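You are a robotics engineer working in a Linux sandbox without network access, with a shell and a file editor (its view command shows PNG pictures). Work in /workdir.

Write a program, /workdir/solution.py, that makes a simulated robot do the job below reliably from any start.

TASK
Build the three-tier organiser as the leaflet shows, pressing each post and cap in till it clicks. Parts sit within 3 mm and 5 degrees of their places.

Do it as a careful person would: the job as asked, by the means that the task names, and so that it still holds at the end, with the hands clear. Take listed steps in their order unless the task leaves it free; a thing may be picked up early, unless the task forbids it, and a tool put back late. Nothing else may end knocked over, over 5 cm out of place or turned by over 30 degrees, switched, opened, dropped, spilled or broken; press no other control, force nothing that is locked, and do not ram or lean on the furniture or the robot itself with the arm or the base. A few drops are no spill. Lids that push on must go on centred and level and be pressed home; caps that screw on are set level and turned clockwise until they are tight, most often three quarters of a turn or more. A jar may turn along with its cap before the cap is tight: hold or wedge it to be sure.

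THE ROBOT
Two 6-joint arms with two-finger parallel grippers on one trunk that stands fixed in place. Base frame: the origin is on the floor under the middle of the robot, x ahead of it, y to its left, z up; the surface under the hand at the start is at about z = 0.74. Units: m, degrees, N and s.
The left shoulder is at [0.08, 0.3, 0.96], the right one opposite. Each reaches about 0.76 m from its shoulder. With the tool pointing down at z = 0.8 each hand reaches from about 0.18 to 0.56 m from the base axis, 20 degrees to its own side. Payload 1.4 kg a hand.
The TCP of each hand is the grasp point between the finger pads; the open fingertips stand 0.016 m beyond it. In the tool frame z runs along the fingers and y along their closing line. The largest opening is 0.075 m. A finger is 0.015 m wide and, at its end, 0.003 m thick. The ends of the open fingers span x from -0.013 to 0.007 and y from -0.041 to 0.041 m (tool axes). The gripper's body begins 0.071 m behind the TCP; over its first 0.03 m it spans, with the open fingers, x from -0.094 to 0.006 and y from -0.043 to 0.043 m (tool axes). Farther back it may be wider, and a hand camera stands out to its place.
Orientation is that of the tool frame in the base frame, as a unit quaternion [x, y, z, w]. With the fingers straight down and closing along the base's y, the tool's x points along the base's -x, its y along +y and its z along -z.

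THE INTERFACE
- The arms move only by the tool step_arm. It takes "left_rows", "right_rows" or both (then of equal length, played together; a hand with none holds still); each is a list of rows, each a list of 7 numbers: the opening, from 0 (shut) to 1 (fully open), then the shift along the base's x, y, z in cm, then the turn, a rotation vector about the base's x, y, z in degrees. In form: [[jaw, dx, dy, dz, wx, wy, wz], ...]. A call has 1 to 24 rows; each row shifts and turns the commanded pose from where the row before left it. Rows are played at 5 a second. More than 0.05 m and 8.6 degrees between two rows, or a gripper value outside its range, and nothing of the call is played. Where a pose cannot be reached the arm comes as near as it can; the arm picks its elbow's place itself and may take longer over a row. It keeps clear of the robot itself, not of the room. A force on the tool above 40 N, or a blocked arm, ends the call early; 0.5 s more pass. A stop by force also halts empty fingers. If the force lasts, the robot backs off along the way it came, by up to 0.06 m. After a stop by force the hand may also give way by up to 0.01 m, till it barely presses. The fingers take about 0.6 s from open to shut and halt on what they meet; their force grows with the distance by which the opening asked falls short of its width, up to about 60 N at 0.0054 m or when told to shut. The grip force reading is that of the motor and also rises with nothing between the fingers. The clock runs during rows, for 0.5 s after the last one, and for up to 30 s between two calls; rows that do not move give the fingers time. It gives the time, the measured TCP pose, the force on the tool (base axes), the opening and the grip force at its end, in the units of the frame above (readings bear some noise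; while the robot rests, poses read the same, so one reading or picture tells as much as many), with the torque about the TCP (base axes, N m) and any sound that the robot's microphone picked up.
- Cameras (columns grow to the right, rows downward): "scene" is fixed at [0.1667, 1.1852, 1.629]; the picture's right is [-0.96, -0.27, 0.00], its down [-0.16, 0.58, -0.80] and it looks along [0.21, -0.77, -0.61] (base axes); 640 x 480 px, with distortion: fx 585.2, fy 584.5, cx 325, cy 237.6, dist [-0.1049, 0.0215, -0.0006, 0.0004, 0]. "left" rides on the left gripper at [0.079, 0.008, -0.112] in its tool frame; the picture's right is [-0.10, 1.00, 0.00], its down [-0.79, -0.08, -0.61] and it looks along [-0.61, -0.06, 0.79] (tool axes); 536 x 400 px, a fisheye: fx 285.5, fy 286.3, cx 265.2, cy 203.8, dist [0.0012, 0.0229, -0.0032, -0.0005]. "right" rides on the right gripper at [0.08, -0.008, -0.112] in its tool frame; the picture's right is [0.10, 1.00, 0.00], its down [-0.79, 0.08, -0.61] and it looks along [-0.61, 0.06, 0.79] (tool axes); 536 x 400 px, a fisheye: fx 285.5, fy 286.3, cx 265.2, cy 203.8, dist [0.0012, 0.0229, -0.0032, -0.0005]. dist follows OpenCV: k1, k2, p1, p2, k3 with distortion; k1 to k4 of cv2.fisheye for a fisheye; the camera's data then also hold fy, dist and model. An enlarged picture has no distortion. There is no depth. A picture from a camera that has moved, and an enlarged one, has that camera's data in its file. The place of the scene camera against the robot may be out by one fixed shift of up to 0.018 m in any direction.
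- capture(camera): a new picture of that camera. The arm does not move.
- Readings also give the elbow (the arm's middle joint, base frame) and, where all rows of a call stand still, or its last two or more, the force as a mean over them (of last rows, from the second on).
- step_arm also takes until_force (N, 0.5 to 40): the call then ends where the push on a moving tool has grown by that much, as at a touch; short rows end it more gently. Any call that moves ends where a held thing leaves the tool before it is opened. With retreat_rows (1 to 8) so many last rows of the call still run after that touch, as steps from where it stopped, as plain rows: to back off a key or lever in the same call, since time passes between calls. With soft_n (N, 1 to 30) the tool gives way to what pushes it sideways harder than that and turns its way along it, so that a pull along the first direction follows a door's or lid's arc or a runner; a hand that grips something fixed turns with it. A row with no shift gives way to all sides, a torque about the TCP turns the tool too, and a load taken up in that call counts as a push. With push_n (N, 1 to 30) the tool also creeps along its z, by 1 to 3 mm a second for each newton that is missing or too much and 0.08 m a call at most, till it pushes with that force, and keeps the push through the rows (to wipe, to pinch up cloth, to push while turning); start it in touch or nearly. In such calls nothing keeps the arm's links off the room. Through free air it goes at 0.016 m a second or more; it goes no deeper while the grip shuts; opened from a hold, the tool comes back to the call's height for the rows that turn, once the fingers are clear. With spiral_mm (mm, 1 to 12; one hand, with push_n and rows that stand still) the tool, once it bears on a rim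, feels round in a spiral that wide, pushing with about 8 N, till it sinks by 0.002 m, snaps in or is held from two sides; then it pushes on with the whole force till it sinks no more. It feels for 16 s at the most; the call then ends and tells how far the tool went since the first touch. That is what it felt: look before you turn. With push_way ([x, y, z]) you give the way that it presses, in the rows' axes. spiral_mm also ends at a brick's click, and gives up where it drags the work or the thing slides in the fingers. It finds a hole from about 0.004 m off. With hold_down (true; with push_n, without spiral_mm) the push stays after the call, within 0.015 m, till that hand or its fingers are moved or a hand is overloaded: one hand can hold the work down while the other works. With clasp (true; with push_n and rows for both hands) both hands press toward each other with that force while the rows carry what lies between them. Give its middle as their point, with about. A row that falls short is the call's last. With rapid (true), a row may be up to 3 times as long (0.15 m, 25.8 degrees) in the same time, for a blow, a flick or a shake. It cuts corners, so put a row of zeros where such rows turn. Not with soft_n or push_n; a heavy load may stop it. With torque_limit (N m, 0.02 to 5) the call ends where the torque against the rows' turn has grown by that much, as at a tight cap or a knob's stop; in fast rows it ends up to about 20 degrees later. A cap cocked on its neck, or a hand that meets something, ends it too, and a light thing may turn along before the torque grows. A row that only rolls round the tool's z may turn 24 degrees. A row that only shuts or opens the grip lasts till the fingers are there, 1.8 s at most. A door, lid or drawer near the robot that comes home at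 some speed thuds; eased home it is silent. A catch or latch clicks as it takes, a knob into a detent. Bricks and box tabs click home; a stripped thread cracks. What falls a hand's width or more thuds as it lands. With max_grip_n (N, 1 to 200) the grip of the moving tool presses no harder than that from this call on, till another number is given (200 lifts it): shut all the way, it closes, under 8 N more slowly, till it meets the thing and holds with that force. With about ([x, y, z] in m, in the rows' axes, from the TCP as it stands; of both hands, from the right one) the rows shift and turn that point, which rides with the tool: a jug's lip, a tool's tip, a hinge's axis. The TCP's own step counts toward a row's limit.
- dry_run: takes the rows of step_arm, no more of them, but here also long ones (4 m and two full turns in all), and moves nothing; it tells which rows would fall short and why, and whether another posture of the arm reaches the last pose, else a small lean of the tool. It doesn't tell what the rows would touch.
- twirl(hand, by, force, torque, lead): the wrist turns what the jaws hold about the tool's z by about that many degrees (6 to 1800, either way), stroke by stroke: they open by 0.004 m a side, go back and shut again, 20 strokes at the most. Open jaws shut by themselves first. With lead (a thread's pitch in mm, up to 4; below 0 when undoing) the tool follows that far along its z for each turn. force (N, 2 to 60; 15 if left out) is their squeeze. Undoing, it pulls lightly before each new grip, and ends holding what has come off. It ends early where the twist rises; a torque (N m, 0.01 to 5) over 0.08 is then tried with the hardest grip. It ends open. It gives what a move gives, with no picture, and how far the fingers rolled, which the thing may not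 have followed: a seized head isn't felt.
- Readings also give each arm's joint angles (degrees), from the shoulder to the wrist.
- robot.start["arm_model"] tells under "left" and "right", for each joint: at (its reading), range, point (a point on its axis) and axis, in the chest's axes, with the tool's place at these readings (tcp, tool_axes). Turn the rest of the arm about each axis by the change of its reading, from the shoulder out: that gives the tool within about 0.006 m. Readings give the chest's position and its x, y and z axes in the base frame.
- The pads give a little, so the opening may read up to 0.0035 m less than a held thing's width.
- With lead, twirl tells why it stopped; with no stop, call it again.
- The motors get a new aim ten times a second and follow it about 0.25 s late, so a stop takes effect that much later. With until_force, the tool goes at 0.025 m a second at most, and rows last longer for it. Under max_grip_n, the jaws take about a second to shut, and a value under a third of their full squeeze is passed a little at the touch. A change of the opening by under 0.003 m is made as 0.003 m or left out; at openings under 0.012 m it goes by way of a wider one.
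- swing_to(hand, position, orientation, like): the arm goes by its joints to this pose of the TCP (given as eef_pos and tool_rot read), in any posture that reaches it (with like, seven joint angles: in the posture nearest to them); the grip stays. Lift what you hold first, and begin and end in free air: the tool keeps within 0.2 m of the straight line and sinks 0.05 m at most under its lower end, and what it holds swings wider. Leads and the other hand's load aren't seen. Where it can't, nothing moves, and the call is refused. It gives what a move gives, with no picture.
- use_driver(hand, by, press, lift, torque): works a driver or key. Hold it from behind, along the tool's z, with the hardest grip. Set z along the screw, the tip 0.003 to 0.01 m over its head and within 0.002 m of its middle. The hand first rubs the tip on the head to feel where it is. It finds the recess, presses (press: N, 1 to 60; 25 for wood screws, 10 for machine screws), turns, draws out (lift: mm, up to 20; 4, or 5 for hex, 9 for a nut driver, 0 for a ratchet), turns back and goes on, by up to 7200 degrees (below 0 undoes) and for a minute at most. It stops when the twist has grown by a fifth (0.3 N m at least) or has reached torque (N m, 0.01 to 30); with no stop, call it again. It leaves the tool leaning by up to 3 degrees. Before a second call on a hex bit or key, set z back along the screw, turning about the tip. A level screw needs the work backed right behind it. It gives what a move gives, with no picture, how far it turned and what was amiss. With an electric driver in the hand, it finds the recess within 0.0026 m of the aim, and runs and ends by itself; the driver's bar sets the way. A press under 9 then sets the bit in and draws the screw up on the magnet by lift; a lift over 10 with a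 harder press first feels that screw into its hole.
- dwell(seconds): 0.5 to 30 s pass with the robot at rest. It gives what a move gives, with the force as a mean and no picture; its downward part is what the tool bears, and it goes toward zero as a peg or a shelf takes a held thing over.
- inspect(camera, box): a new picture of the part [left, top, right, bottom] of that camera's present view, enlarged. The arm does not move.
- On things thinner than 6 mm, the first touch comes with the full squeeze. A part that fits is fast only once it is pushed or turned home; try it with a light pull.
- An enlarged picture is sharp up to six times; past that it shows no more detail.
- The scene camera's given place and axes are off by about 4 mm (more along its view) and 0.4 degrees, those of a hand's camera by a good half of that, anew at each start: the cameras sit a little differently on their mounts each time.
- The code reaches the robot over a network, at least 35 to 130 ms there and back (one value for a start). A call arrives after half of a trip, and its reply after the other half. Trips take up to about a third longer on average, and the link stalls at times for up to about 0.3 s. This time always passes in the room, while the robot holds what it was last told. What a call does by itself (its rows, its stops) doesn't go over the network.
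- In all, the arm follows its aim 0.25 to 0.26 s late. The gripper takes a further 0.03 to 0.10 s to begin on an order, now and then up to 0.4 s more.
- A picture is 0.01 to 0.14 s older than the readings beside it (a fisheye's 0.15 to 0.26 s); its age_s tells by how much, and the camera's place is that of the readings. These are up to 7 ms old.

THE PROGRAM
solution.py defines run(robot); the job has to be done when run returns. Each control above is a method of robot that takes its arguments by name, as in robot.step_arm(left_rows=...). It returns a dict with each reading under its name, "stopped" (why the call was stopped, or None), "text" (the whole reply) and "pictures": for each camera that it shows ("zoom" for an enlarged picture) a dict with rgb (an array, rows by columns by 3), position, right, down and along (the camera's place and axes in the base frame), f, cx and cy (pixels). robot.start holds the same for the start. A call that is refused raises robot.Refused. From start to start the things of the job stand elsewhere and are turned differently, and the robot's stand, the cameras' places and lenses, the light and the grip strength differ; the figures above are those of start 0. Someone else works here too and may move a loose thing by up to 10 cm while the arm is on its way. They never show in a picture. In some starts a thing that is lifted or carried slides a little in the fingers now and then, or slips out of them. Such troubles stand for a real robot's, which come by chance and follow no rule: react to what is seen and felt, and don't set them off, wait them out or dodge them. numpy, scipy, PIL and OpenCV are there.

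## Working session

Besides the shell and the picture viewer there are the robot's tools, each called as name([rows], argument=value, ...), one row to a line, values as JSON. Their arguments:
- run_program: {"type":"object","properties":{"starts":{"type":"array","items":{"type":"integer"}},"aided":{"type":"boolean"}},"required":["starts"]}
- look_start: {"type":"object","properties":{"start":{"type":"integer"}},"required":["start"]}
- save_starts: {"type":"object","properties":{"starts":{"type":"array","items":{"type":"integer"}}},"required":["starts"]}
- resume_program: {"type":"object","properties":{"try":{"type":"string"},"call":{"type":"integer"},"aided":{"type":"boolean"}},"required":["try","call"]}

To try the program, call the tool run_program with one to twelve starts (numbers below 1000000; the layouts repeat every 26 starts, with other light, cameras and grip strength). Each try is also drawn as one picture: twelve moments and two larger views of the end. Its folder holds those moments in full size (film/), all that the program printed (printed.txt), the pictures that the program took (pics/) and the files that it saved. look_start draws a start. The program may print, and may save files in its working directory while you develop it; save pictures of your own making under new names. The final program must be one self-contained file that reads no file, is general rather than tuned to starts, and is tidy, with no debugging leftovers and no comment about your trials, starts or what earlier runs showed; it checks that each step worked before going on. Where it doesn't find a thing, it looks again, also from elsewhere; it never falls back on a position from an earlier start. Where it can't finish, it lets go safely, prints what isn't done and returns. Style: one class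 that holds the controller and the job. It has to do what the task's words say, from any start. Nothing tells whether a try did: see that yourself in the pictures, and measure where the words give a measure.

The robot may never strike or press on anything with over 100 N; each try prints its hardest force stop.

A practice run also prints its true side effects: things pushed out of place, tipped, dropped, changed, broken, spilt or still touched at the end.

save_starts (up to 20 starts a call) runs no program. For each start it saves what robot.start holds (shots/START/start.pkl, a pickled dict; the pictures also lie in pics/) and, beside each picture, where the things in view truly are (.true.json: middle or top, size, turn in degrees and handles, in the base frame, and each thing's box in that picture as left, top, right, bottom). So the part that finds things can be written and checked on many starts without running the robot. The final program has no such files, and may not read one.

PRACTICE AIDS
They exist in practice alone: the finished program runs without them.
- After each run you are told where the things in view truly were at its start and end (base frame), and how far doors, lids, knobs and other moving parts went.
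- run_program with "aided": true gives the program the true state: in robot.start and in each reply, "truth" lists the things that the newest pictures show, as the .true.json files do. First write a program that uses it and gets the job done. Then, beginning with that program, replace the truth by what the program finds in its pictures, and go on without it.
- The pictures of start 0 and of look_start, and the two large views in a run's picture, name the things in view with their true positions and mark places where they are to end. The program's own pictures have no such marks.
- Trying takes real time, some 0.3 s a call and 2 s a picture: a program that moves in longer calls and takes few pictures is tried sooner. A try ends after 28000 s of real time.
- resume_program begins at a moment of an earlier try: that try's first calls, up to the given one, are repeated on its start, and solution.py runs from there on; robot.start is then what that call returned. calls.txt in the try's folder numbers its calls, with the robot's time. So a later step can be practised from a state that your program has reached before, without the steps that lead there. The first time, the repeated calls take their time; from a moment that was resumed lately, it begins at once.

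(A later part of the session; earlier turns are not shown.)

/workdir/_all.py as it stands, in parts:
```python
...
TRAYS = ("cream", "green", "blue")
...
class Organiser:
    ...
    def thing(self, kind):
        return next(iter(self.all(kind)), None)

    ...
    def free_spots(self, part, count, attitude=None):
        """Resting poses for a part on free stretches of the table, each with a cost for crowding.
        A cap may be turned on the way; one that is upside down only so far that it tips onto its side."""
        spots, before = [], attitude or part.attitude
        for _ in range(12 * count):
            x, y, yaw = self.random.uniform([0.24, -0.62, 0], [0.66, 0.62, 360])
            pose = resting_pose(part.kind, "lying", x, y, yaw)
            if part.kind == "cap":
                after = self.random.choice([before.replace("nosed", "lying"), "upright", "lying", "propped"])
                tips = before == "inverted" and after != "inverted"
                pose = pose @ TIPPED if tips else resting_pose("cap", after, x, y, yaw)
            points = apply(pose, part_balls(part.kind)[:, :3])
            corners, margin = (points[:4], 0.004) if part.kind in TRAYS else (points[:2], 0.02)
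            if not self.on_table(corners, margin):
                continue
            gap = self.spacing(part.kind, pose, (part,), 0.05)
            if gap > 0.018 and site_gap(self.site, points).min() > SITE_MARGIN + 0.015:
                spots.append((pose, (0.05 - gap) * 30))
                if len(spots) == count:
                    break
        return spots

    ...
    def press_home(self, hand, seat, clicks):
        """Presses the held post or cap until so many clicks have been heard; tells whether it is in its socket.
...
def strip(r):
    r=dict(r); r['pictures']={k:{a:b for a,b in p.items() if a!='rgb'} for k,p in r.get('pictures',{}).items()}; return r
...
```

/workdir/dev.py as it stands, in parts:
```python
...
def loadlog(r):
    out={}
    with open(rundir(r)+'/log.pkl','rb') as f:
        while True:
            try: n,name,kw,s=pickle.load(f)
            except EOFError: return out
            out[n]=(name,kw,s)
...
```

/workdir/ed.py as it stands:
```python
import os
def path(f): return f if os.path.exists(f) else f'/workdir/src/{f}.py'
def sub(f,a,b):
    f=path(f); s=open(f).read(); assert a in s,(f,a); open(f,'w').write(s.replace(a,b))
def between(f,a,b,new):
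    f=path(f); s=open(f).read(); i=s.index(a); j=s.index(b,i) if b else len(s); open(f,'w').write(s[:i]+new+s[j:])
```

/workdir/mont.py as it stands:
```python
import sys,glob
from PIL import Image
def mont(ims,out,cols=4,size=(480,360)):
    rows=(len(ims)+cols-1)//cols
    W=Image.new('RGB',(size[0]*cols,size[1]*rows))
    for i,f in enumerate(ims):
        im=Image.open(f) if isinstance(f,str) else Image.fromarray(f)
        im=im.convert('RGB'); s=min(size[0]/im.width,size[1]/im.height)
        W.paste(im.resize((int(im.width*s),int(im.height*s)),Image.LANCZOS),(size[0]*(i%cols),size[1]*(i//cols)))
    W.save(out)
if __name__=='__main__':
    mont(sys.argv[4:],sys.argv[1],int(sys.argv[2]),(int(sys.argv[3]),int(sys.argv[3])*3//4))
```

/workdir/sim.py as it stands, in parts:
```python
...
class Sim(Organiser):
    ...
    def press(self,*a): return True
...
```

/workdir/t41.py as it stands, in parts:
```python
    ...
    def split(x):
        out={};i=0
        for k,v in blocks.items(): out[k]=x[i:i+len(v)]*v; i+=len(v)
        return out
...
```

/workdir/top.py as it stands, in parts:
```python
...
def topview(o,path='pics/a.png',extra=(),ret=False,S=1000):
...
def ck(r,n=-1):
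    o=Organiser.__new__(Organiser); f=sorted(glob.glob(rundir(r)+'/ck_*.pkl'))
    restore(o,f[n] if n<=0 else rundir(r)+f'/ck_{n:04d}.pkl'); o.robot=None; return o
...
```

View /workdir/runs/032_start73/film.png

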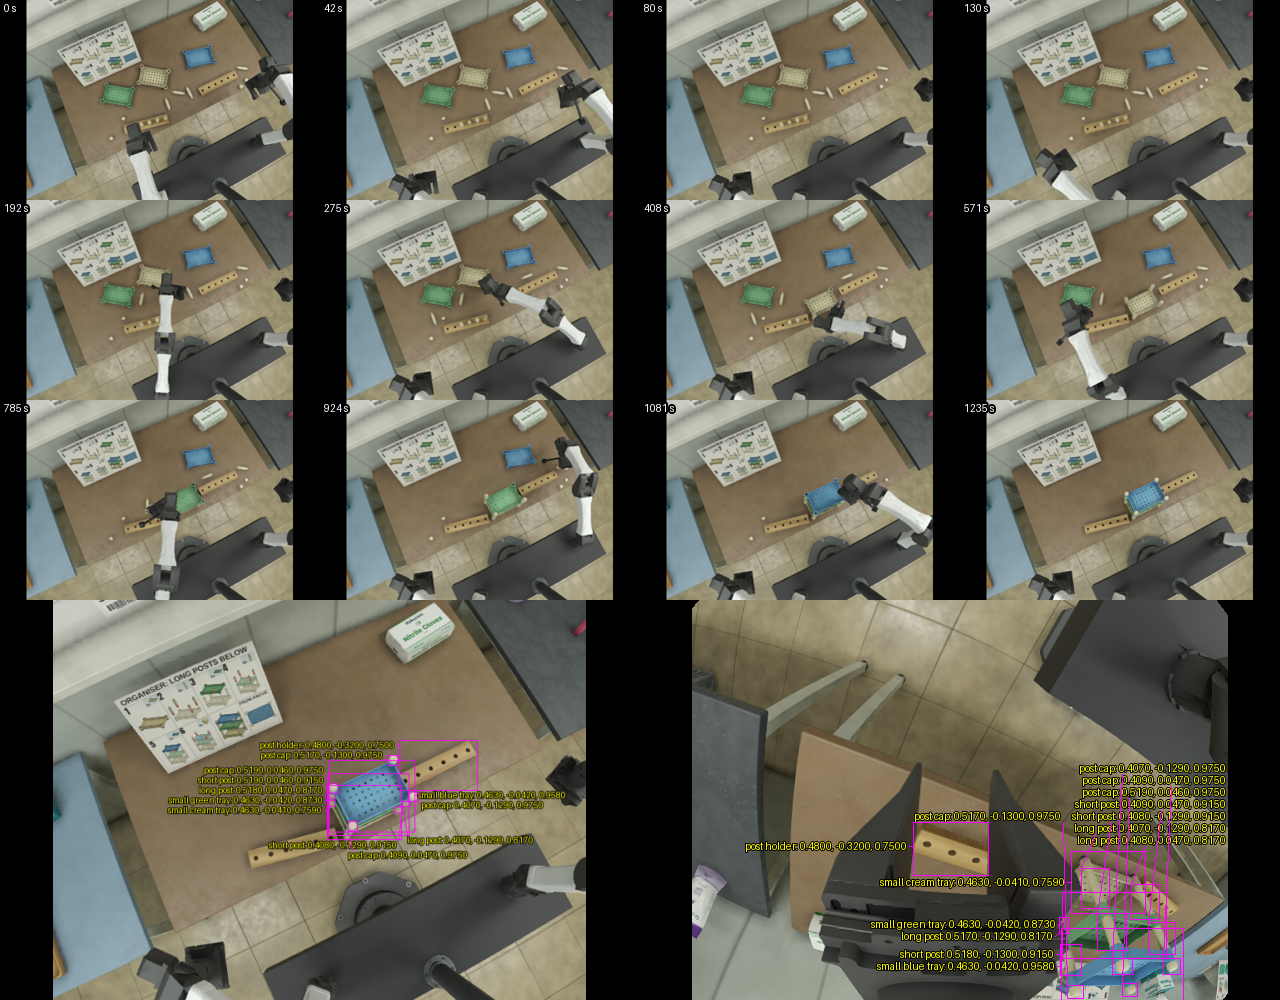

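```bash
cd /workdir && grep -n -E "^move|TROUBLE|MISSED|REMARK|search|gone|site" runs/032_start73/notes.txt | cut -c1-170 | sed -n 1,36p; echo; grep -n -E "^move|TROUBLE|MISSED|REMARK|search|gone|site" runs/032_start114/notes.txt | cut -c1-170 | sed -n 1,30p; echo; grep -B8 -A8 MISSED runs/032_start110/notes.txt | cut -c1-150
```

```text
42:site [ 0.45 -0.04] 90.0 3
43:move shift short left cost 2.4 beta 60 pick [ 34.  46.  92.  12. 101.  25.] place [ 10.  57.  72.  22.  77. -21.]
52:move shift short left cost 4.6 beta 54 pick [ 29.  71.  45.  47.  53. -95.] place [-13.  44. 101.  -1.  81. -11.]
61:move shift short right cost 5.3 beta -105 pick [22. 49. 85. 28. 94. 26.] place [  3.  62.  59.  58. 104. 101.]
70:move shift cream right cost 2.6 beta -41 pick [ 32.  62.  64.  13. 103.  22.] place [ 20.  23. 141. -24.  72. -16.]
79:move BUILD long left cost 1.1 beta 48 pick [-14.  54.  84.  63.  46.  60.] place [ 58.  52.  81.  58. 135. -69.]
94:move BUILD long right cost 1.2 beta 48 pick [ 64.  61.  69.  40. 134. -98.] place [ 49.  44.  97.  51. 133. -66.]
110:move BUILD long left cost 1.2 beta 48 pick [-6. 56. 79. 66. 46. 58.] place [ 47.  64.  57.  59. 137. -85.]
125:move BUILD long right cost 1.5 beta 48 pick [  65.   63.   64.   34.  132. -109.] place [ 39.  56.  73.  52. 135. -81.]
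141:TROUBLE there is no way to take a green tray
143:search ['green'] left [ 24.77  45.27  46.67  71.29 123.12 -86.58]
145:TROUBLE there is no way to take a green tray
147:search ['green'] left [-10.59  14.18  89.84  80.68  72.97  91.91]
149:TROUBLE there is no way to take a green tray
151:search ['green'] left [  1.34  25.63  64.45  64.61  85.91 -92.8 ]
153:move shift green left cost 1.4 beta -24 pick [  5.  68.  48.  40.  77. -27.] place [  7.  61.  63.  32.  78. -24.]
162:move shift green left cost 1.0 beta -24 pick [  7.  64.  56.  35.  79. -24.] place [  8.  61.  61.  32.  82. -16.]
171:move shift short left cost 0.6 beta 54 pick [ 10.  53.  82.  10.  76. -19.] place [ 14.  43. 103.  -3.  83.  -8.]
180:move shift green left cost 3.4 beta -24 pick [  7.  60.  62.  46. 112.  70.] place [ -3.  69.  46.  43.  75. -34.]
189:move BUILD green left cost 1.2 beta -24 pick [  5.  57.  68.  39. 110.  59.] place [ 35.  35.  81.  41. 103.  34.]
194:REMARK 454 stopped in row 7 (left hand): the held thing left the tool; the commanded pose is now the measured one
195:TROUBLE the left arm was held up (stopped in row 7 (left hand): the held thing left the tool; the commanded pose is now the measured one)
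197:search ['green'] left [-18.03  34.52  84.64  67.71  68.33  81.09]
199:move BUILD green left cost 1.3 beta -24 pick [ 10.  60.  64.  31.  79. -22.] place [ 41.  36.  78.  46.  71. -45.]
212:move BUILD short left cost 1.0 beta 48 pick [-13.  42. 109. -13.  80. -10.] place [ 59.  36.  87.  59. 137. -81.]
227:move BUILD short left cost 1.2 beta 48 pick [ 14.  40. 111. -15.  82.  -7.] place [ 48.  47.  69.  54. 137. -98.]
243:move BUILD short right cost 1.5 beta 54 pick [ -7.  60.  65.  54.  53. -89.] place [ 51.  38.  89.  71. 138. -61.]
258:move BUILD short right cost 2.0 beta 54 pick [-20.  68.  50.  69. 122. 109.] place [ 40.  52.  65.  69. 141. -78.]
273:move BUILD blue right cost 3.3 beta -24 pick [-8. 74. 37. 43. 90.  8.] place [25. 17. 88. 51. 98. 28.]
275:TROUBLE the right arm cannot follow that line
277:move shift blue right cost 4.3 beta -41 pick [-14.  56.  76.  13.  60. -34.] place [  5.  41. 110. -13.  96.  13.]
286:move BUILD blue right cost 1.1 beta -24 pick [  1.  61.  61.  41. 107.  54.] place [24. 22. 81. 52. 97. 26.]
299:move BUILD cap right cost 1.1 beta -24 pick [-25.  24. 129.  -0.  89.   5.] place [25. 10. 92. 52. 87.  3.]
314:move BUILD cap left cost 1.1 beta -24 pick [-21.  34. 112.   7.  89.  -1.] place [36. 19. 80. 53. 89.  2.]
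329:move BUILD cap right cost 1.4 beta -34 pick [-30.  27. 129. -13.  91.   7.] place [21. 23. 78. 43. 95. 14.]
344:move BUILD cap left cost 1.4 beta -34 pick [ -4.  38. 110.  -4.  88.  -2.] place [30. 31. 66. 46. 91.  4.]

41:site [0.35 0.  ] 90.0 3
42:move shift cap right cost 1.1 beta -12 pick [32. 52. 77. 38. 91.  1.] place [-10.  55.  72.  41.  91.  -2.]
51:move shift short right cost 4.9 beta -60 pick [21. 66. 64. 72. 72. 33.] place [   2.   43.  112.   15.  118. -111.]
60:move shift short right cost 2.9 beta 60 pick [ 30.  16. 147.  -6.  72. -41.] place [ 15.  24. 135.  -9.  86. -11.]
69:move shift cream right cost 0.7 beta -24 pick [ 16.  63.  55.  39. 102.  26.] place [ 39.  44.  92.  28.  72. -52.]
78:move BUILD long left cost 0.9 beta 48 pick [-25.  45. 104.  65.  50.  45.] place [ 65.  46.  96.  69. 128. -49.]
94:move BUILD long left cost 1.0 beta 48 pick [-15.  47. 100.  67.  50.  47.] place [ 52.  54.  79.  67. 134. -66.]
103:TROUBLE the organiser is not where it was
107:search ['cream'] right [31.78 33.1  56.3  78.98 71.52 83.65]
110:move BUILD long left cost 1.1 beta 48 pick [28. 60. 72.  8. 84. -5.] place [37. 55. 75. 60. 41. 79.]
125:move BUILD long left cost 1.3 beta 48 pick [ -7.  46. 101.  61.  46.  55.] place [30. 62. 62. 54. 40. 96.]
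137:MISSED
148:move BUILD long left cost 1.4 beta 48 pick [ 1. 51. 91. 67. 46. 55.] place [ 9. 54. 80. 66. 43. 66.]
163:move BUILD green left cost 0.4 beta -12 pick [ 10.  46.  90.  45.  77. -81.] place [ 51.  27.  92.  54.  81. -37.]
176:move BUILD short right cost 1.2 beta 48 pick [  9.  56.  79.   9. 113.  27.] place [ 12.  22. 112.  62.  44.  64.]
191:move BUILD short right cost 1.3 beta 54 pick [ 16.  22. 142. -20.  86.  -9.] place [ 8. 39. 88. 67. 37. 69.]
207:move BUILD short right cost 1.5 beta 48 pick [ -2.  36. 115.  10. 128.  60.] place [39. 45. 73. 69. 42. 76.]
222:TROUBLE there is no way to take a short post
224:search ['short'] right [ -9.85  34.99  74.55  82.59 110.16 -28.48]
225:move shift short right cost 7.6 beta -90 pick [-34.  21. 140.   6.  77.  34.] place [ 34.  54.  78.  28.  90. -89.]
234:move BUILD short left cost 1.3 beta 48 pick [ 33.  66.  60.  18.  71. -21.] place [ 53.  38.  86.  69. 136. -77.]
250:move shift blue right cost 3.5 beta -41 pick [  4.  60.  70.  14. 113.  26.] place [ -4.  39. 112. -13.  81. -14.]
259:move BUILD blue right cost 0.8 beta -24 pick [  4.  65.  54.  45.  72. -52.] place [ 49.  13.  91.  55.  75. -42.]
272:move BUILD cap right cost 1.1 beta -12 pick [-10.  54.  72.  40.  91.  -2.] place [42.  7. 93. 67. 91.  3.]
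288:move BUILD cap left cost 1.1 beta -24 pick [  4.  27. 125.   6.  90.   4.] place [ 41.  -3. 105.  55.  90.   5.]
303:move BUILD cap right cost 1.1 beta -24 pick [  6.  38. 104.  12.  89.  -6.] place [32. 15. 86. 54. 92.  2.]
319:move BUILD cap right cost 1.4 beta -34 pick [-41.  28. 128. -11.  88.  -8.] place [49. 32. 63. 49. 92.  1.]

width 0.0174 51.5
load short 0.65 65 [ 0.34 -0.05  0.34] [-0.11 -1.02 -0.15]
load short 0.68 68 [-0.02  0.    0.04] [ 0.   -0.09  0.01]
sight cream 0.68 535 [0.28 0.23 0.61]
load short 0.71 71 [-0.03 -0.01  0.07] [ 0.01 -0.01  0.01]
sight cream 0.69 548 [-0.3   0.17 -0.56]
entry [ 0.1   0.83 13.74] [0. 0. 0.]
height [11.5] [1.55 0.25]
MISSED
load short 0.69 69 [ 0.07  0.   -0.11] [-0.02 -0.06 -0.02]
sight cream 0.68 534 [ 0.69 -1.15  0.84]
load short 0.7 70 [-0.03 -0.    0.08] [ 0.01 -0.01  0.01]
sight cream 0.69 543 [ 0.35  1.62 -0.59]
entry [-0.88 -1.74 13.49] [-0.65 -0.76  0.  ]
height [0.55] [-0.56 -1.15]
9.0 p [355.9  46.3 931.3] F [-0.8  4.7 11.3]
13.0 p [355.6  45.6 930.4] F [-0.3  2.  16.2] heard: snap
```

```bash
cd /workdir && grep -n "^\[ck" runs/032_start73/notes.txt | sed -n 9,16p; grep -B1 "no way" runs/032_start114/notes.txt; cat top.py | head -30; cat sim.py
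```

```text
140:[ck 328 t=528] green
142:[ck 328 t=528] green
146:[ck 337 t=547] green
150:[ck 343 t=560] green
161:[ck 370 t=602] green
170:[ck 394 t=629] green
179:[ck 417 t=660] green
188:[ck 441 t=692] green
[ck 487 t=792] short
TROUBLE there is no way to take a short post
from dev import *
def topview(o,path='pics/a.png',extra=(),ret=False,S=1000):
    W,H=int(1.5*S),int(0.85*S)
    def px(p): return (int(W/2-p[1]*S),int((0.95-p[0])*S))
    im=np.full((H,W,3),235,np.uint8)
    yy,xx=np.mgrid[:H,:W]; P=np.stack([0.95-yy/S,(W/2-xx)/S],-1)
    c=o.clutter[Chart.cells(P)]; im[c<0]=(150,150,150)
    hull=cv2.convexHull(np.float32(o.ground))[:,0]; cv2.polylines(im,[np.array([px(p) for p in hull])],True,(200,170,120),1)
    col={'cream':(200,180,90),'green':(40,170,70),'blue':(50,110,220),'long':(160,60,20),'short':(220,60,160),'cap':(220,20,20),'holder':(180,130,40)}
    for t in list(o.things)+list(extra):
        if t.kind=='holder':
            h=HOLDER_SIZE/2; cv2.polylines(im,[np.array([px(apply(t.pose,h*[i,j,0])) for i,j in((1,1),(1,-1),(-1,-1),(-1,1))])],True,col[t.kind],2); continue
        b=part_balls(t.kind)
        for p,r in zip(apply(t.pose,b[:,:3]),b[:,3]): cv2.circle(im,px(p),int(r*S),col[t.kind],-1 if t.attitude!='inverted' else 2)
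        if t.kind in LENGTH and t.attitude=='lying': cv2.circle(im,px(apply(t.pose,LENGTH[t.kind]*Z)),3,(0,0,0),-1)
    for h in HANDS: cv2.circle(im,px(arm_base(h)+0.05*X),8,(0,0,0),-1)
    if ret: return im
    cv2.imwrite(path,im[:,:,::-1])
def ck(r,n=-1):
    o=Organiser.__new__(Organiser); f=sorted(glob.glob(rundir(r)+'/ck_*.pkl'))
    restore(o,f[n] if n<=0 else rundir(r)+f'/ck_{n:04d}.pkl'); o.robot=None; return o
if __name__=='__main__':
    ims=[topview(ck(r),ret=True) for r in sys.argv[1:]]
    mont(ims,'pics/a.png',1 if len(ims)<3 else 2,(900,510))
import os
os.environ['OMP_NUM_THREADS']=os.environ['OPENBLAS_NUM_THREADS']='1'
from top import *
import dev
from multiprocessing import Pool
cv2.setNumThreads(1); dev.PATIENCE=6
class Sim(Organiser):
    def joints(self,hand): return self.q[hand]
    def follow(self,hand,path,touching=False,rest=0): self.q[hand]=np.reshape(path,(-1,6))[-1]
    def set_opening(self,hand,opening): self.opening[hand]=opening
    def search(self,looks): self.last_seen=[]
    def forget(self,part): self.line_.append('forget')
    def go(self,hand,pose): self.q[hand]=self.calibration.solve(hand,pose[None])[0]
    def pick(self,move):
        hand,part,grasp=move.hand,move.part,move.grasp
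        self.line_.append(f'{part.kind[:2].upper() if move.building else part.kind[:2]}{move.cost:.0f}'); self.moves.append(move)
        self.park(OTHER[hand]); self.set_opening(hand,grasp.opening); self.approach(hand,shifted(move.pick,max(HOVER, apply(part.pose, LENGTH.get(part.kind, 0.0) * Z)[2] - move.pick[2, 3] + 0.022)*Z)); self.line(hand,move.pick,0.01)
        self.things.remove(part); self.held[hand],self.grip[hand]=part,grasp; part.pose=inverse(grasp.pose); self.opening[hand]=0.0
    def aim(self,hand,seat,entry,offset): self.approach(hand,outlooks(self.held[hand].kind,self.over_seat(hand,seat,0.0)[None],self.base.pose[:3,3])[0]); self.line(hand,self.over_seat(hand,seat,entry+0.01),0.01); self.go(hand,self.over_seat(hand,seat,0))
    def lower_in(self,*a): return True
    def press(self,*a): return True
    def ease(self,*a): pass
    def withdraw(self,hand): self.follow(hand,self.rise(hand,self.joints(hand),HOVER))
    def lay_down(self,move):
        hand,part,target=move.hand,move.part,move.place@inverse(move.grasp.pose)
        self.approach(hand,shifted(move.place,0.04*Z)); self.go(hand,move.place); self.release(hand); part.pose,part.setbacks=target,[]; part.come_to_rest(); self.things.append(part); self.withdraw(hand)
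def world(n,seed=0):
    o=Sim.__new__(Sim); o.__dict__.update(Organiser(Replay('23:28')).__dict__) if False else None
    restore(o,f'/workdir/x/worlds/ck_{n:04d}.pkl'); o.robot=None; o.q={h:PARKED.copy() for h in HANDS}; o.line_=[]; o.moves=[]
    for t in o.things:
        for k,v in Thing(t.kind,None).__dict__.items(): t.__dict__.setdefault(k,v)
    o.base=o.thing('cream'); o.slack=0.0; o.random=np.random.default_rng(seed); rng=np.random.default_rng(seed*100+n)
    if seed:
        pool=pickle.load(open('/workdir/x/pool.pkl','rb'))
        o.things=[t for t in o.things if t.kind not in('short','cap')]
        for kind in ('short',)*4+('cap',)*4:
            while True:
                x,y=pool[kind][rng.integers(len(pool[kind]))]+rng.normal(0,0.015,2)+[o.all('holder')[0].middle[0]-0.38,0]
                t=Thing(kind,resting_pose(kind,'lying' if kind=='short' else 'inverted' if rng.random()<0.06 else 'upright',x,y,rng.uniform(0,360)))
                if min(np.linalg.norm((t.middle-arm_base(h))[:2]) for h in HANDS)<0.66 and x>0.24 and o.spacing(kind,t.pose,(),0.02)>0.007: o.add(t); break
    return o
def one(a):
    n,seed=a; t=time.time(); o=world(n,seed); tr=[]
    dev.note=lambda *a: tr.append(str(a[1])) if a[0]=='TROUBLE' else None
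    try: o.build(); res='ok'
    except Trouble as e: res=f'FAIL {e}'; cv2.imwrite(f'/workdir/pics/f_{n}_{seed}.png',topview(o,ret=True)[:,:,::-1])
    return f'{n}/{seed} {res} {time.time()-t:.0f}s n={len(o.moves)} {" ".join(o.line_)} {sorted(set(tr)) if tr else ""}'
if __name__=='__main__':
    have=[int(f[-8:-4]) for f in sorted(glob.glob('x/worlds/ck_*.pkl'))]
    jobs=[]
    for a in sys.argv[1:]:
        n,_,s=a.partition('/'); jobs+=[(k,int(s or 0)) for k in (have if n=='all' else [int(n)])]
    with Pool(2) as P:
        for l in P.imap(one,jobs): print(l,flush=True)
```

```bash
cd /workdir && cat > t58.py <<'E'
from top import *
ims=[]
for r,n in (('32:73',328),('32:73',441),('32:114',487)):
    o=ck(r,n); ims.append(topview(o,ret=True))
    for kind in ('green','blue'):
        if o.thing(kind):
            t=time.time(); print(r,n,kind,len(o.free_spots(o.thing(kind),90)),len(o.free_spots(o.thing(kind),900)),round(time.time()-t,1))
mont(ims,'pics/a.png',2,(750,425))
E
python3 t58.py
```

```text
32:73 328 blue 3 33 2.5
32:73 441 green 6 22 2.7
32:73 441 blue 2 29 2.7
32:114 487 blue 54 525 2.3
```

View /workdir/pics/a.png

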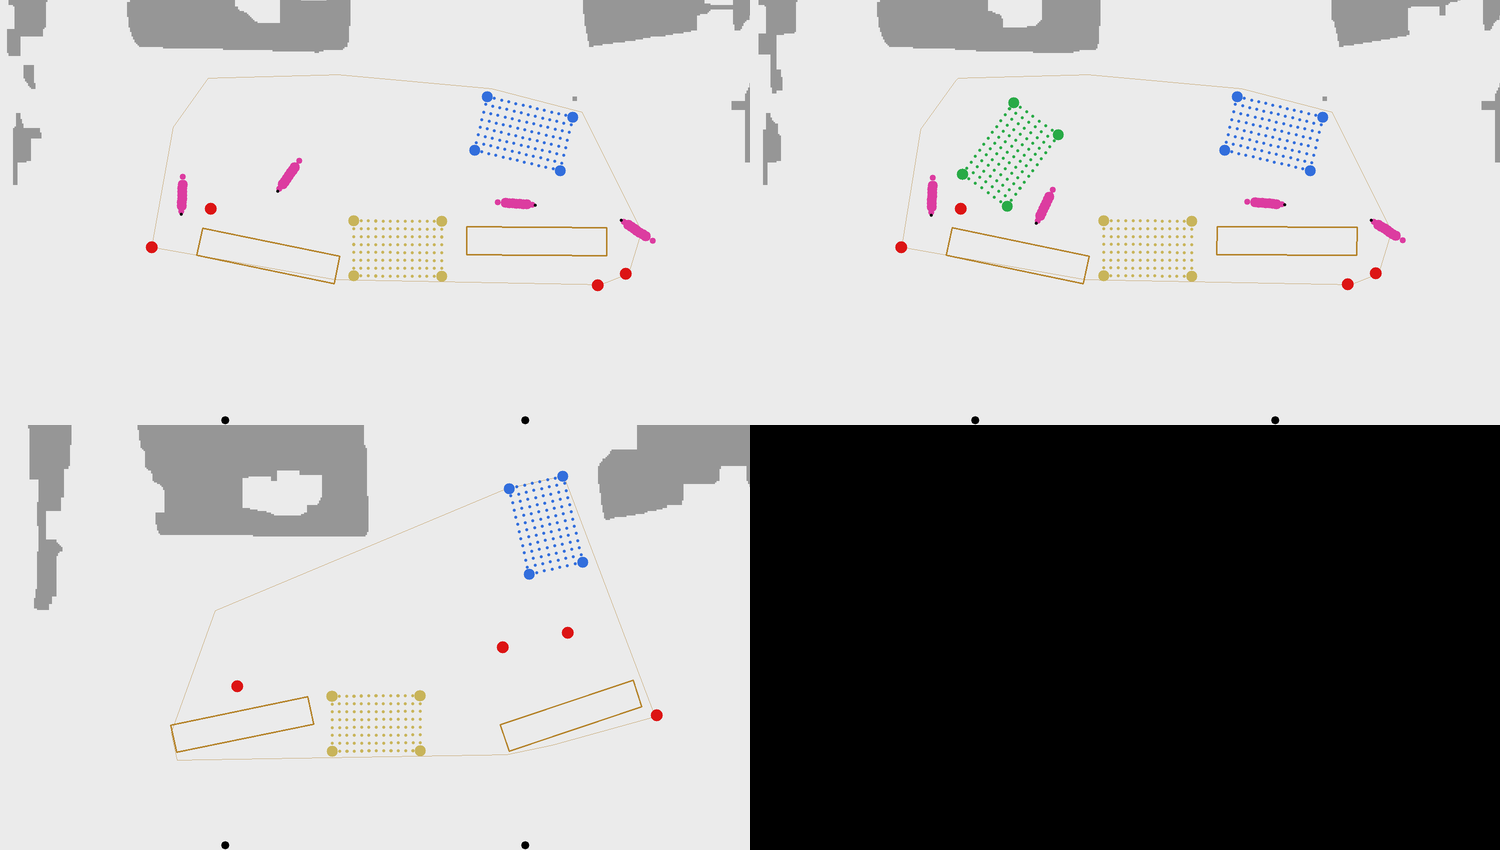

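```bash
cd /workdir && python3 - <<'E'
from ed import *
sub('i_plan','for _ in range(12 * count):','for _ in range(count * (120 if part.kind in TRAYS else 12)):')
sub('sim.py','''    def press(self,*a): return True
''','''    def press_home(self,*a): return True
''')
E
cat > t59.py <<'E'
from dev import *
import re
for f in sorted(glob.glob('runs/0*_start*/notes.txt')):
    r=int(f[5:8])
    if r<25 or r==31: continue
    L=open(f).read().split('\n'); mv=None; log=None
    for l in L:
        if l.startswith('move'): mv=l
        m=re.match(r'REMARK (\d+) .*(held thing left|thud)',l)
        if m:
            log=log or loadlog(f'{r}:{f.split("start")[1].split("/")[0]}'); n=int(m[1]); hand=mv.split()[3]
            if n not in log: continue
            print(f[5:-10],n,m[2],' '.join(mv.split()[1:4]),'from',np.round(log[n-1][2][hand+'_eef_pos'],2),'at',np.round(log[n][2][hand+'_eef_pos'],2),'t',round(log[n][2]['clock']))
E
python3 t59.py 2>&1 | cut -c1-170
```

```text
026_start50 117 held thing left shift cream right from [ 0.5  -0.05  0.78] at [ 0.5  -0.05  0.81] t 177
Traceback (most recent call last):
  File "/workdir/t59.py", line 13, in <module>
    print(f[5:-10],n,m[2],' '.join(mv.split()[1:4]),'from',np.round(log[n-1][2][hand+'_eef_pos'],2),'at',np.round(log[n][2][hand+'_eef_pos'],2),'t',round(log[n][2]['clock
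                                                                    ~~~~~~~~~~~^^^^^^^^^^^^^^^^^
KeyError: 'right_eef_pos'
```

```bash
cd /workdir && ls x/worlds | wc -l && time timeout 560 python3 sim.py all/3 2>&1 | cut -c1-230
```

```text
15
0/3 ok 119s n=18 sh4 sh4 cr0 LO1 LO1 LO1 LO1 GR0 SH1 SH1 SH4 SH4 BL1 CA1 CA1 CA1 ca10 CA3 
1/3 ok 73s n=18 sh3 sh2 cr1 LO1 LO1 LO1 LO1 GR0 SH1 SH1 SH4 sh6 SH2 BL1 CA1 CA1 CA1 CA1 
2/3 ok 53s n=19 ca2 sh3 sh4 cr0 LO1 LO1 LO1 LO1 GR1 SH1 SH1 SH2 sh6 SH2 BL1 CA1 CA1 CA2 CA2 
3/3 ok 46s n=18 ca1 ca1 sh2 cr3 LO1 LO1 LO1 LO2 GR1 SH1 SH1 SH1 SH4 BL1 CA1 CA1 CA1 CA2 
4/3 ok 46s n=18 ca1 sh3 cr0 LO1 LO1 LO1 LO1 GR1 SH1 SH1 SH2 sh5 SH2 BL0 CA1 CA1 CA1 CA2 
5/3 ok 71s n=19 sh2 cr0 LO1 LO1 LO1 LO1 GR1 SH1 SH1 sh5 SH2 sh6 SH2 bl5 BL1 CA1 CA1 CA1 CA1 
6/3 ok 50s n=18 sh3 sh4 cr3 LO1 LO1 LO1 LO1 GR1 SH1 SH1 SH4 sh8 SH2 BL1 CA1 CA1 CA1 CA2 
7/3 ok 41s n=19 sh2 sh2 sh5 cr0 LO1 LO1 LO1 LO1 GR1 SH1 SH1 SH1 sh6 SH2 BL1 CA1 CA1 CA1 CA2 
8/3 ok 62s n=17 sh4 cr0 LO1 LO1 LO1 LO1 GR0 SH1 SH1 SH4 sh6 SH2 BL1 CA1 CA1 CA1 CA2 
9/3 ok 51s n=19 ca1 sh3 sh3 cr0 LO1 LO1 LO1 LO1 GR1 SH1 SH1 SH3 SH3 bl4 BL1 CA1 CA1 CA1 CA1 
10/3 ok 42s n=17 sh2 cr1 LO1 LO1 LO1 LO1 GR1 SH1 SH1 SH1 SH2 bl3 BL1 CA1 CA1 CA2 CA3 
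real	9m20.008s
user	0m0.262s
sys	0m0.040s
```

```bash
cd /workdir && sed -i "s/np.round(log\[n-1\]\[2\]\[hand+'_eef_pos'\],2)/np.round(next(log[k][2][hand+'_eef_pos'] for k in range(n-1,0,-1) if hand+'_eef_pos' in log[k][2]),2)/" t59.py && python3 t59.py 2>&1 | cut -c1-170; pkill -f sim.py; python3 - <<'E'
import glob,re
# how far held parts slid between two inspections
for f in sorted(glob.glob('/workdir/runs/03[02]_start*/notes.txt')+glob.glob('/workdir/runs/02[89]_start*/notes.txt')):
    first=False
    for l in open(f):
        if l.startswith('width'): first=True
        m=re.match(r'load (\w+) (\S+) (\S+) \[(.*?)\] \[(.*?)\]',l)
        if m:
            d=[float(x) for x in m[4].split()]; a=[float(x) for x in m[5].split()]
            if not first and (max(map(abs,d))>3 or max(map(abs,a))>4): print(f[14:-10],l.strip()[:100])
            first=False
E
```

```text
026_start50 117 held thing left shift cream right from [ 0.5  -0.05  0.78] at [ 0.5  -0.05  0.81] t 177
026_start51 492 held thing left BUILD blue right from [ 0.55 -0.51  0.82] at [ 0.57 -0.44  0.92] t 781
028_start47 334 held thing left shift green left from [0.62 0.25 0.77] at [0.62 0.25 0.82] t 510
029_start67 326 thud BUILD short right from [ 0.41 -0.17  0.81] at [ 0.41 -0.17  0.82] t 530
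032_start107 114 held thing left shift short left from [ 0.48 -0.01  0.81] at [0.63 0.11 0.82] t 222
032_start73 454 held thing left BUILD green left from [0.58 0.28 0.77] at [0.58 0.28 0.82] t 710
028_start29 load long 0.68 57 [-1.44 -0.1   3.13] [ 0.11  2.21 -0.13]
028_start35 load cream 0.67 389 [-0.05  0.07 14.56] [ 3.95 -0.33 -0.09]
028_start35 load green 0.61 323 [ 2.49 -0.05  4.5 ] [-0.45 -0.47  0.21]
028_start36 load long 0.53 43 [ 1.84 -0.05 -3.52] [ 0.18 -2.39 -0.23]
028_start36 load long 0.51 42 [ 0.42 -0.2  -0.91] [-0.39 -4.1   0.48]
028_start43 load cream 0.74 447 [ 1.39 -0.08  3.15] [ 0.31 -0.04 -0.06]
028_start43 load long 0.66 49 [-1.9   0.04  3.82] [ 0.29  2.83 -0.36]
028_start47 load short 0.78 84 [-0.83 -0.    0.6 ] [-0.01  4.47 -0.01]
028_start51 load long 0.62 54 [-0.56 -0.39  0.29] [-0.2   5.18  0.37]
029_start34 load cream 0.8 417 [0.27 0.1  3.28] [ 0.22 -0.35  0.02]
029_start52 load blue 0.64 391 [2.74 0.05 3.37] [ 0.28  0.35 -0.07]
029_start54 load short 0.42 43 [ 1.96  0.51 -0.22] [1.06 5.76 0.84]
029_start66 load short 0.4 39 [-3.49  0.31  1.78] [0.25 6.46 0.51]
030_start53 load cream 0.76 463 [2.47 0.06 5.92] [ 0.49 -0.36 -0.02]
030_start54 load green 0.66 406 [1.73 0.   3.31] [-0.05 -0.26 -0.03]
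030_start54 load short 0.51 45 [-3.98  3.02  3.17] [-1.12  2.4   0.72]
030_start72 load long 0.56 49 [ 2.15 -0.37 -4.24] [-0.18 -3.09  0.29]
030_start72 load long 0.64 54 [0.95 0.34 3.79] [ 0.41  1.93 -0.54]
030_start72 load long 0.57 44 [ 2.11 -0.34 -3.85] [-0.3  -2.89  0.48]
030_start72 load green 0.63 380 [1.78 0.03 7.04] [-0.5  -0.76  0.08]
030_start73 load long 0.59 53 [ 2.6  -0.26 -4.99] [ 0.1  -3.72 -0.1 ]
030_start74 load long 0.57 51 [ 1.76  0.23 -3.65] [ 0.5  -2.1  -0.62]
030_start74 load long 0.64 55 [-1.67 -0.17  3.86] [-0.51  1.05  0.61]
030_start74 load long 0.5 46 [ 2.3   0.   -4.91] [ 0.23 -3.76 -0.3 ]
030_start74 load long 0.5 45 [-2.39  0.28  5.49] [ 0.1   3.4  -0.12]
030_start74 load long 0.51 48 [ 1.68 -0.46 -3.32] [-0.48 -1.76  0.66]
030_start74 load long 0.5 44 [-1.52  0.39  3.24] [ 0.47  1.84 -0.62]
032_start104 load green 0.71 416 [-0.07  0.08  6.78] [ 0.14 -0.63  0.05]
032_start110 load green 0.63 332 [ 3.01 -0.02  5.77] [-0.2   0.46  0.17]
032_start112 load blue 0.64 389 [ 2.32 -0.1   4.58] [-0.2  -0.17  0.07]
032_start113 load green 0.62 327 [ 1.76 -0.01  3.17] [-0.24 -0.09  0.21]
032_start72 load green 0.62 384 [ 1.85 -0.07  3.67] [ 0.4  -0.32 -0.05]
```

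```bash
cd /workdir; cat src/e_world.py; sed -n 1,30p src/b_shapes.py; grep -n "def tray_shape" -A32 src/b_shapes.py
```

```text
# ---------------------------------------------------------------- things on the table

NAMES = {"cream": "cream tray", "green": "green tray", "blue": "blue tray", "long": "long post",
         "short": "short post", "cap": "cap"}
LENGTH = {"cap": CAP_LENGTH, **POST_LENGTH}
FOOTPRINT = {"holder": (0.28, 0.056), "cap": (0.023, 0.023), "long": (0.106, 0.019), "short": (0.081, 0.019),
             **{kind: (0.187, 0.12) for kind in TRAYS}}
ATTITUDES = ("inverted", "nosed", "lying", "propped", "upright")
CAP_RESTS = {"nosed": (-30.0, 0.0141), "lying": (0.0, KNOB_RADIUS), "propped": (28.4, 0.0107)}
POST_RESTS = {"short": (1.4, 0.0102), "long": (1.0, 0.0102)}


class Thing:
    """A rigid thing and its place in the base frame."""

    def __init__(self, kind, pose):
        self.kind, self.pose, self.shape = kind, pose, SHAPES[kind]
        self.sighting, self.doubtful, self.vetted = None, False, False

    @property
    def middle(self):
        return apply(self.pose, LENGTH.get(self.kind, TRAY_HEIGHT) / 2 * Z)

    @property
    def attitude(self):
        up = self.pose[2, 2]
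        return ATTITUDES[np.searchsorted([-0.8, -0.25, 0.25, 0.8], up)]

    @property
    def heading(self):
        return yaw_of(self.pose if self.attitude in ("upright", "inverted") else self.pose @ frame(spin(Y, -90)))

    def come_to_rest(self):
        """Takes the pose that the part falls into when it is let go over the table."""
        self.pose = resting_pose(self.kind, self.attitude, *self.middle[:2], self.heading)

    def other_poses(self):
        """Poses of a post or cap that could be mistaken for its present one."""
        if self.kind == "cap":
            return [cap.pose for cap in likenesses("cap", *self.middle[:2], self.heading)]
        return [self.pose @ frame(spin(Y, 180), LENGTH[self.kind] * Z)]


def resting_pose(kind, attitude, x, y, yaw, floor=TABLE):
    """A part at rest with its middle over (x, y). A lying one points its top towards yaw, and so does
    a cap that is propped on its peg or nosed over onto the chamfer of its knob."""
    if kind in TRAYS:
        return tray_on_table(kind, x, y, yaw)
    if kind == "holder" or attitude == "upright":
        return frame(spin(Z, yaw), (x, y, floor))
    if attitude == "inverted":
        return frame(spin(Z, yaw) @ spin(Y, 180), (x, y, floor + LENGTH[kind]))
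    slope, height = CAP_RESTS[attitude] if kind == "cap" else POST_RESTS[kind]
    rotation = spin(Z, yaw) @ spin(Y, 90 - slope)
    return frame(rotation, np.array([x, y, floor + height]) - rotation @ Z * LENGTH[kind] / 2)


def likenesses(kind, x, y, yaw):
    """The resting parts that a cap-like or post-like patch may turn out to be."""
    if kind == "cap":
        options = [("cap", "upright", 0), ("cap", "inverted", 0)]
        options += [("cap", attitude, yaw + heading) for attitude in CAP_RESTS for heading in range(0, 360, 45)]
    else:
        options = [(post, "lying", yaw + flip) for post in POST_LENGTH for flip in (0, 180)]
    return [Thing(name, resting_pose(name, attitude, x, y, heading)) for name, attitude, heading in options]


def site_gap(site, points):
    """How far points are, seen from above, from a tray at the building site."""
    local = np.abs(apply(inverse(site), points)[:, :2]) - SOCKETS[0, :2] - KNOB_RADIUS
    return np.linalg.norm(np.maximum(local, 0), axis=1)


def resting_prior(pose, shift, yaw, height=0.002, tilt=0.7):
    """Information about a resting thing's pose: freer across the table than up from it."""
    axes = np.kron(np.eye(2), pose[:3, :3])
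    return axes.T @ spread([shift, shift, height], [tilt, tilt, yaw]) @ axes


def held_prior(pose, shift, degrees):
    """Information about a held thing's pose, for standard deviations along and about the tool's axes."""
    rotation = pose[:3, :3]
    axes = np.block([[rotation, np.cross(np.eye(3), pose[:3, 3]) @ rotation], [np.zeros((3, 3)), rotation]])
    return axes.T @ spread(shift, degrees) @ axes


def silhouette(view, shape, pose, grow=0.0):
    """The pixels that a shape covers, for its pose in the camera's frame."""
    mask = np.zeros((view.height, view.width), np.uint8)
    angles = np.linspace(0, 2 * math.pi, 16, endpoint=False)
    ring = np.column_stack([np.cos(angles), np.sin(angles), 0 * angles])
    hulls = [np.vstack([[x, y, z0 - grow] + (r0 + grow) * ring, [x, y, z1 + grow] + (r1 + grow) * ring])
             for x, y, z0, r0, z1, r1 in shape.flanks]
    for box in shape.boxes:
        axes = [np.linspace(a - grow, b + grow, 2 + int((b - a) / 0.03)) for a, b in zip(box[:3], box[3:])]
        hulls.append(np.stack(np.meshgrid(*axes), -1).reshape(-1, 3))
    for hull in hulls:
        points = apply(pose, hull)
        points = points[points[:, 2] > 0.01]
        if len(points) > 2:
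            pixels = np.clip(view.project(points), -3000, 3000)
            cv2.fillConvexPoly(mask, cv2.convexHull(np.round(pixels * 8).astype(np.int32)), 1, shift=3)
    return mask > 0


def colour_maps(view, table):
    """How much each pixel looks like each kind of thing (0 to 1), judged against the table's pixels."""
    tone = cv2.GaussianBlur(np.log(view.rgb + 8.0), (0, 0), 0.8)
    tone -= np.median(tone[table], axis=0)
    green, blue, light = tone[..., 1] - tone[..., 0], tone[..., 2] - tone[..., 1], tone[..., 1]

    def ramp(value, low, high):
        return np.clip((value - low) / (high - low), 0, 1)

    pale = ramp(green, 0.34, 0.26) * ramp(light, -0.4, -0.2)
    maps = {"green": ramp(green, 0.22, 0.36) * ramp(blue, 0.2, 0.1),
            "blue": ramp(green, 0.22, 0.36) * ramp(blue, 0.18, 0.3),
            "holder": ramp(blue, -0.04, -0.12) * ramp(green, 0.09, 0.05) * ramp(light, -0.2, 0.1),
            "white": ramp(blue, 0.1, 0.16) * ramp(green, 0.04, 0.09) * pale,
            "cream": ramp(green / 0.1 + light / 0.45, 0.7, 1.4) * ramp(blue, -0.17, -0.1) * pale}
    maps["bare"] = ramp(np.abs(green), 0.07, 0.04) * ramp(np.abs(blue), 0.1, 0.06) * (1 - maps["cream"])
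    return maps


class Chart:
    """A map of the table seen from above; rows run along x."""

    CELL = 0.003
    CORNER = np.array([0.12, -0.84])
    SIZE = (290, 540)

    @classmethod
    def points(cls, height):
        x, y = np.meshgrid(*(c + cls.CELL * np.arange(n) for c, n in zip(cls.CORNER, cls.SIZE)), indexing="ij")
        return np.stack([x, y, np.full(cls.SIZE, height)], -1)

    @classmethod
    def cells(cls, points):
        index = np.round((points[..., :2] - cls.CORNER) / cls.CELL).astype(int)
        return np.clip(index[..., 0], 0, cls.SIZE[0] - 1), np.clip(index[..., 1], 0, cls.SIZE[1] - 1)

    def __init__(self, view, camera, height):
        points = apply(inverse(camera), self.points(height).reshape(-1, 3))
        pixels = view.project(points)
        steep = np.linalg.norm(points, axis=1) < 2.6 * (camera[2, 3] - height)
        self.seen = (view.shows(pixels, 4) & (points[:, 2] > 0.02) & steep).reshape(self.SIZE)
        self.pixels = pixels.reshape(*self.SIZE, 2).astype(np.float32)

    def draw(self, image):
        return cv2.remap(np.float32(image), self.pixels, None, cv2.INTER_LINEAR) * self.seen

    def matches(self, layer, kind, least, most, spacing):
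        """Places (score, x, y, yaw) where the layer holds a patch of the thing's footprint and little around it."""
        length, width = FOOTPRINT[kind]
        rim = 0.009 if kind in LENGTH else 0.021
        half = int((math.hypot(length, width) / 2 + rim) / self.CELL) + 2
        x, y = np.mgrid[-half:half + 1, -half:half + 1] * self.CELL
        signed = np.float32(2 * layer - self.seen)
        best, heading = np.full(self.SIZE, -1.0, np.float32), np.zeros(self.SIZE)
        for yaw in (0,) if kind == "cap" else range(0, 180, 10 if kind in TRAYS else 6):
            c, s = math.cos(math.radians(yaw)), math.sin(math.radians(yaw))
            out = (np.hypot(x, y) - width / 2 if kind == "cap" else
                   np.maximum(np.abs(c * x + s * y) - length / 2, np.abs(c * y - s * x) - width / 2))
            inside, around = out < 0, (out > 0.005) & (out < 0.005 + rim)
            score = cv2.filter2D(signed, -1, np.float32(inside / inside.sum() - around / around.sum()) / 2,
                                 borderType=cv2.BORDER_CONSTANT)
            heading[score > best] = yaw
            best = np.maximum(best, score)
        found = []
        while len(found) < most and best.max() > least:
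            i, j = np.unravel_index(best.argmax(), self.SIZE)
            found.append((float(best[i, j]), *(self.CORNER + self.CELL * np.array([i, j])), heading[i, j]))
            cv2.circle(best, (int(j), int(i)), int(spacing / self.CELL), -1.0, -1)
        return found


TRAY_CHANGES = np.stack(np.meshgrid(*[np.linspace(-0.016, 0.016, 21)] * 2, np.linspace(-0.004, 0.004, 5), 0, 0,
                                    np.radians(np.linspace(-3, 3, 9))), -1).reshape(-1, 6)


def fit_tray(view, kind, start, prior, reach, others=(), shape=None):
    """Fits a tray. Its parallel edges and rows of holes can trap a fit, so other beginnings are tried too."""
    tint = None if shape else TINTS[kind]
    shape = shape or SHAPES[kind]

    def refitted(best, poses, reach):
        fits = [Fit(view, shape, pose, prior, reach, tint, others, start) for pose in poses]
        return max([best] + fits, key=lambda fit: fit.score + 0.02 * (fit is best))

    best = Fit(view, shape, start, prior, reach, tint, others)
    for _ in range(2 if reach > 0.005 else 0):
        if best.score < 0.6:
            best = refitted(best, [best.pose @ frame(None, (i * GRID, j * GRID, 0))
                                   for i in (-1, 0, 1) for j in (-1, 0, 1) if i or j], 0.005)
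    if best.score < 0.7:
        best = refitted(best, view.placings(shape, start, TRAY_CHANGES, others, 4), 0.003)
    return best


# ---------------------------------------------------------------- shapes of the parts

PEG, PEG_RADIUS, BODY_RADIUS, KNOB_RADIUS = 0.014, 0.006, 0.0095, 0.0115
TOP_PEG, COLLAR = 0.012, 0.004
POST_LENGTH = {"long": 0.106, "short": 0.081}
CAP_PEG, CAP_LENGTH = 0.012, 0.027
TRAY_HEIGHT, WALL_HEIGHT, WALL, FLOOR, FOOT = 0.030, 0.0256, 0.003, 0.0026, 0.008
WALLS = (0.088, 0.055)
SOCKETS = np.array([[1, 1, 0], [-1, 1, 0], [-1, -1, 0], [1, -1, 0]]) * [*WALLS, 0]
BORE, MOUTH, MOUTH_DEPTH, PERFORATION, GRID = 0.0062, 0.008, 0.002, 0.0028, 0.018
HOLDER_SIZE, HOLDER_HOLE, HOLDER_PITCH = np.array([0.28, 0.056, 0.021]), 0.0069, 0.048
HOLDER_HOLES = np.array([[HOLDER_PITCH * (i - 2.5), 0.0, HOLDER_SIZE[2]] for i in range(6)])


class Shape:
    """A rigid thing made of upright cylinders and boxes, with the edges that a camera sees on it.

    A crease is a sample of an edge between two faces: point, tangent, the two faces' normals, weight.
    A flank is a cone's side, whose outline depends on the viewpoint: x, y, z0, r0, z1, r1.
    """

    def __init__(self):
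        self.cylinders, self.boxes = np.zeros((0, 5)), np.zeros((0, 6))
        self.creases, self.flanks = np.zeros((0, 13)), np.zeros((0, 6))

    def add_creases(self, points, tangents, first, second, weight):
        columns = [np.broadcast_to(v, points.shape) for v in (points, tangents, first, second)]
        self.creases = np.vstack([self.creases, np.column_stack(columns + [np.full(len(points), weight)])])
155:def tray_shape(feet):
156-    """A tray, with its origin in the middle of its underside."""
157-    shape = Shape()
158-    for socket in SOCKETS:
159-        shape.add_turned([(0, 0), (0, KNOB_RADIUS), (TRAY_HEIGHT, KNOB_RADIUS), (TRAY_HEIGHT, 0)], socket)
160-        shape.cylinders[-1, 3] -= MOUTH_DEPTH
161-        shape.add_ring(socket + TRAY_HEIGHT * Z, MOUTH, (0, 1), (-0.7, 0.7), 24, 0.5)
162-        shape.add_ring(socket + (TRAY_HEIGHT - MOUTH_DEPTH) * Z, BORE, (-0.7, 0.7), (-1, 0), 24, 1.5)
163-        if feet:
164-            shape.cylinders = np.vstack([shape.cylinders, [*socket[:2], -FOOT, 0, 0.0105]])
165-    shape.add_box([-WALLS[0], -WALLS[1], 0], [WALLS[0], WALLS[1], FLOOR])
166-    for out, along, reach, half in ((X, Y, WALLS[0], WALLS[1]), (Y, X, WALLS[1], WALLS[0])):
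167-        for out in (out, -out):
168-            a, b = out * reach - along * (half - 0.012), out * reach + along * (half - 0.012)
169-            corners = np.array([a - out * WALL / 2, b + out * WALL / 2 + WALL_HEIGHT * Z])
170-            shape.add_box(corners.min(0), corners.max(0))
171-            for face, z, normal in ((out, WALL_HEIGHT, Z), (-out, WALL_HEIGHT, Z), (out, 0, -Z)):
172-                shift = face * WALL / 2 + z * Z
173-                shape.add_line(a + shift, b + shift, face, normal, 0.6)
174-    for i in range(-4, 5):
175-        for j in range(-2, 3):
176-            if abs(i) + abs(j) < 6:
177-                shape.add_ring(np.array([GRID * i, GRID * j, FLOOR]), PERFORATION, (0, 1), (-1, 0), 10)
178-    return shape
179-
180-
181-def holder_shape():
182-    """A post holder, with its origin in the middle of its underside."""
183-    shape = Shape()
184-    half = HOLDER_SIZE / 2
185-    shape.add_box([-half[0], -half[1], 0], [half[0], half[1], HOLDER_SIZE[2]])
186-    for out, along in ((X, Y), (-X, Y), (Y, X), (-Y, X)):
187-        for z, normal, weight in ((HOLDER_SIZE[2], Z, 0.6), (0, -Z, 0.2)):
```

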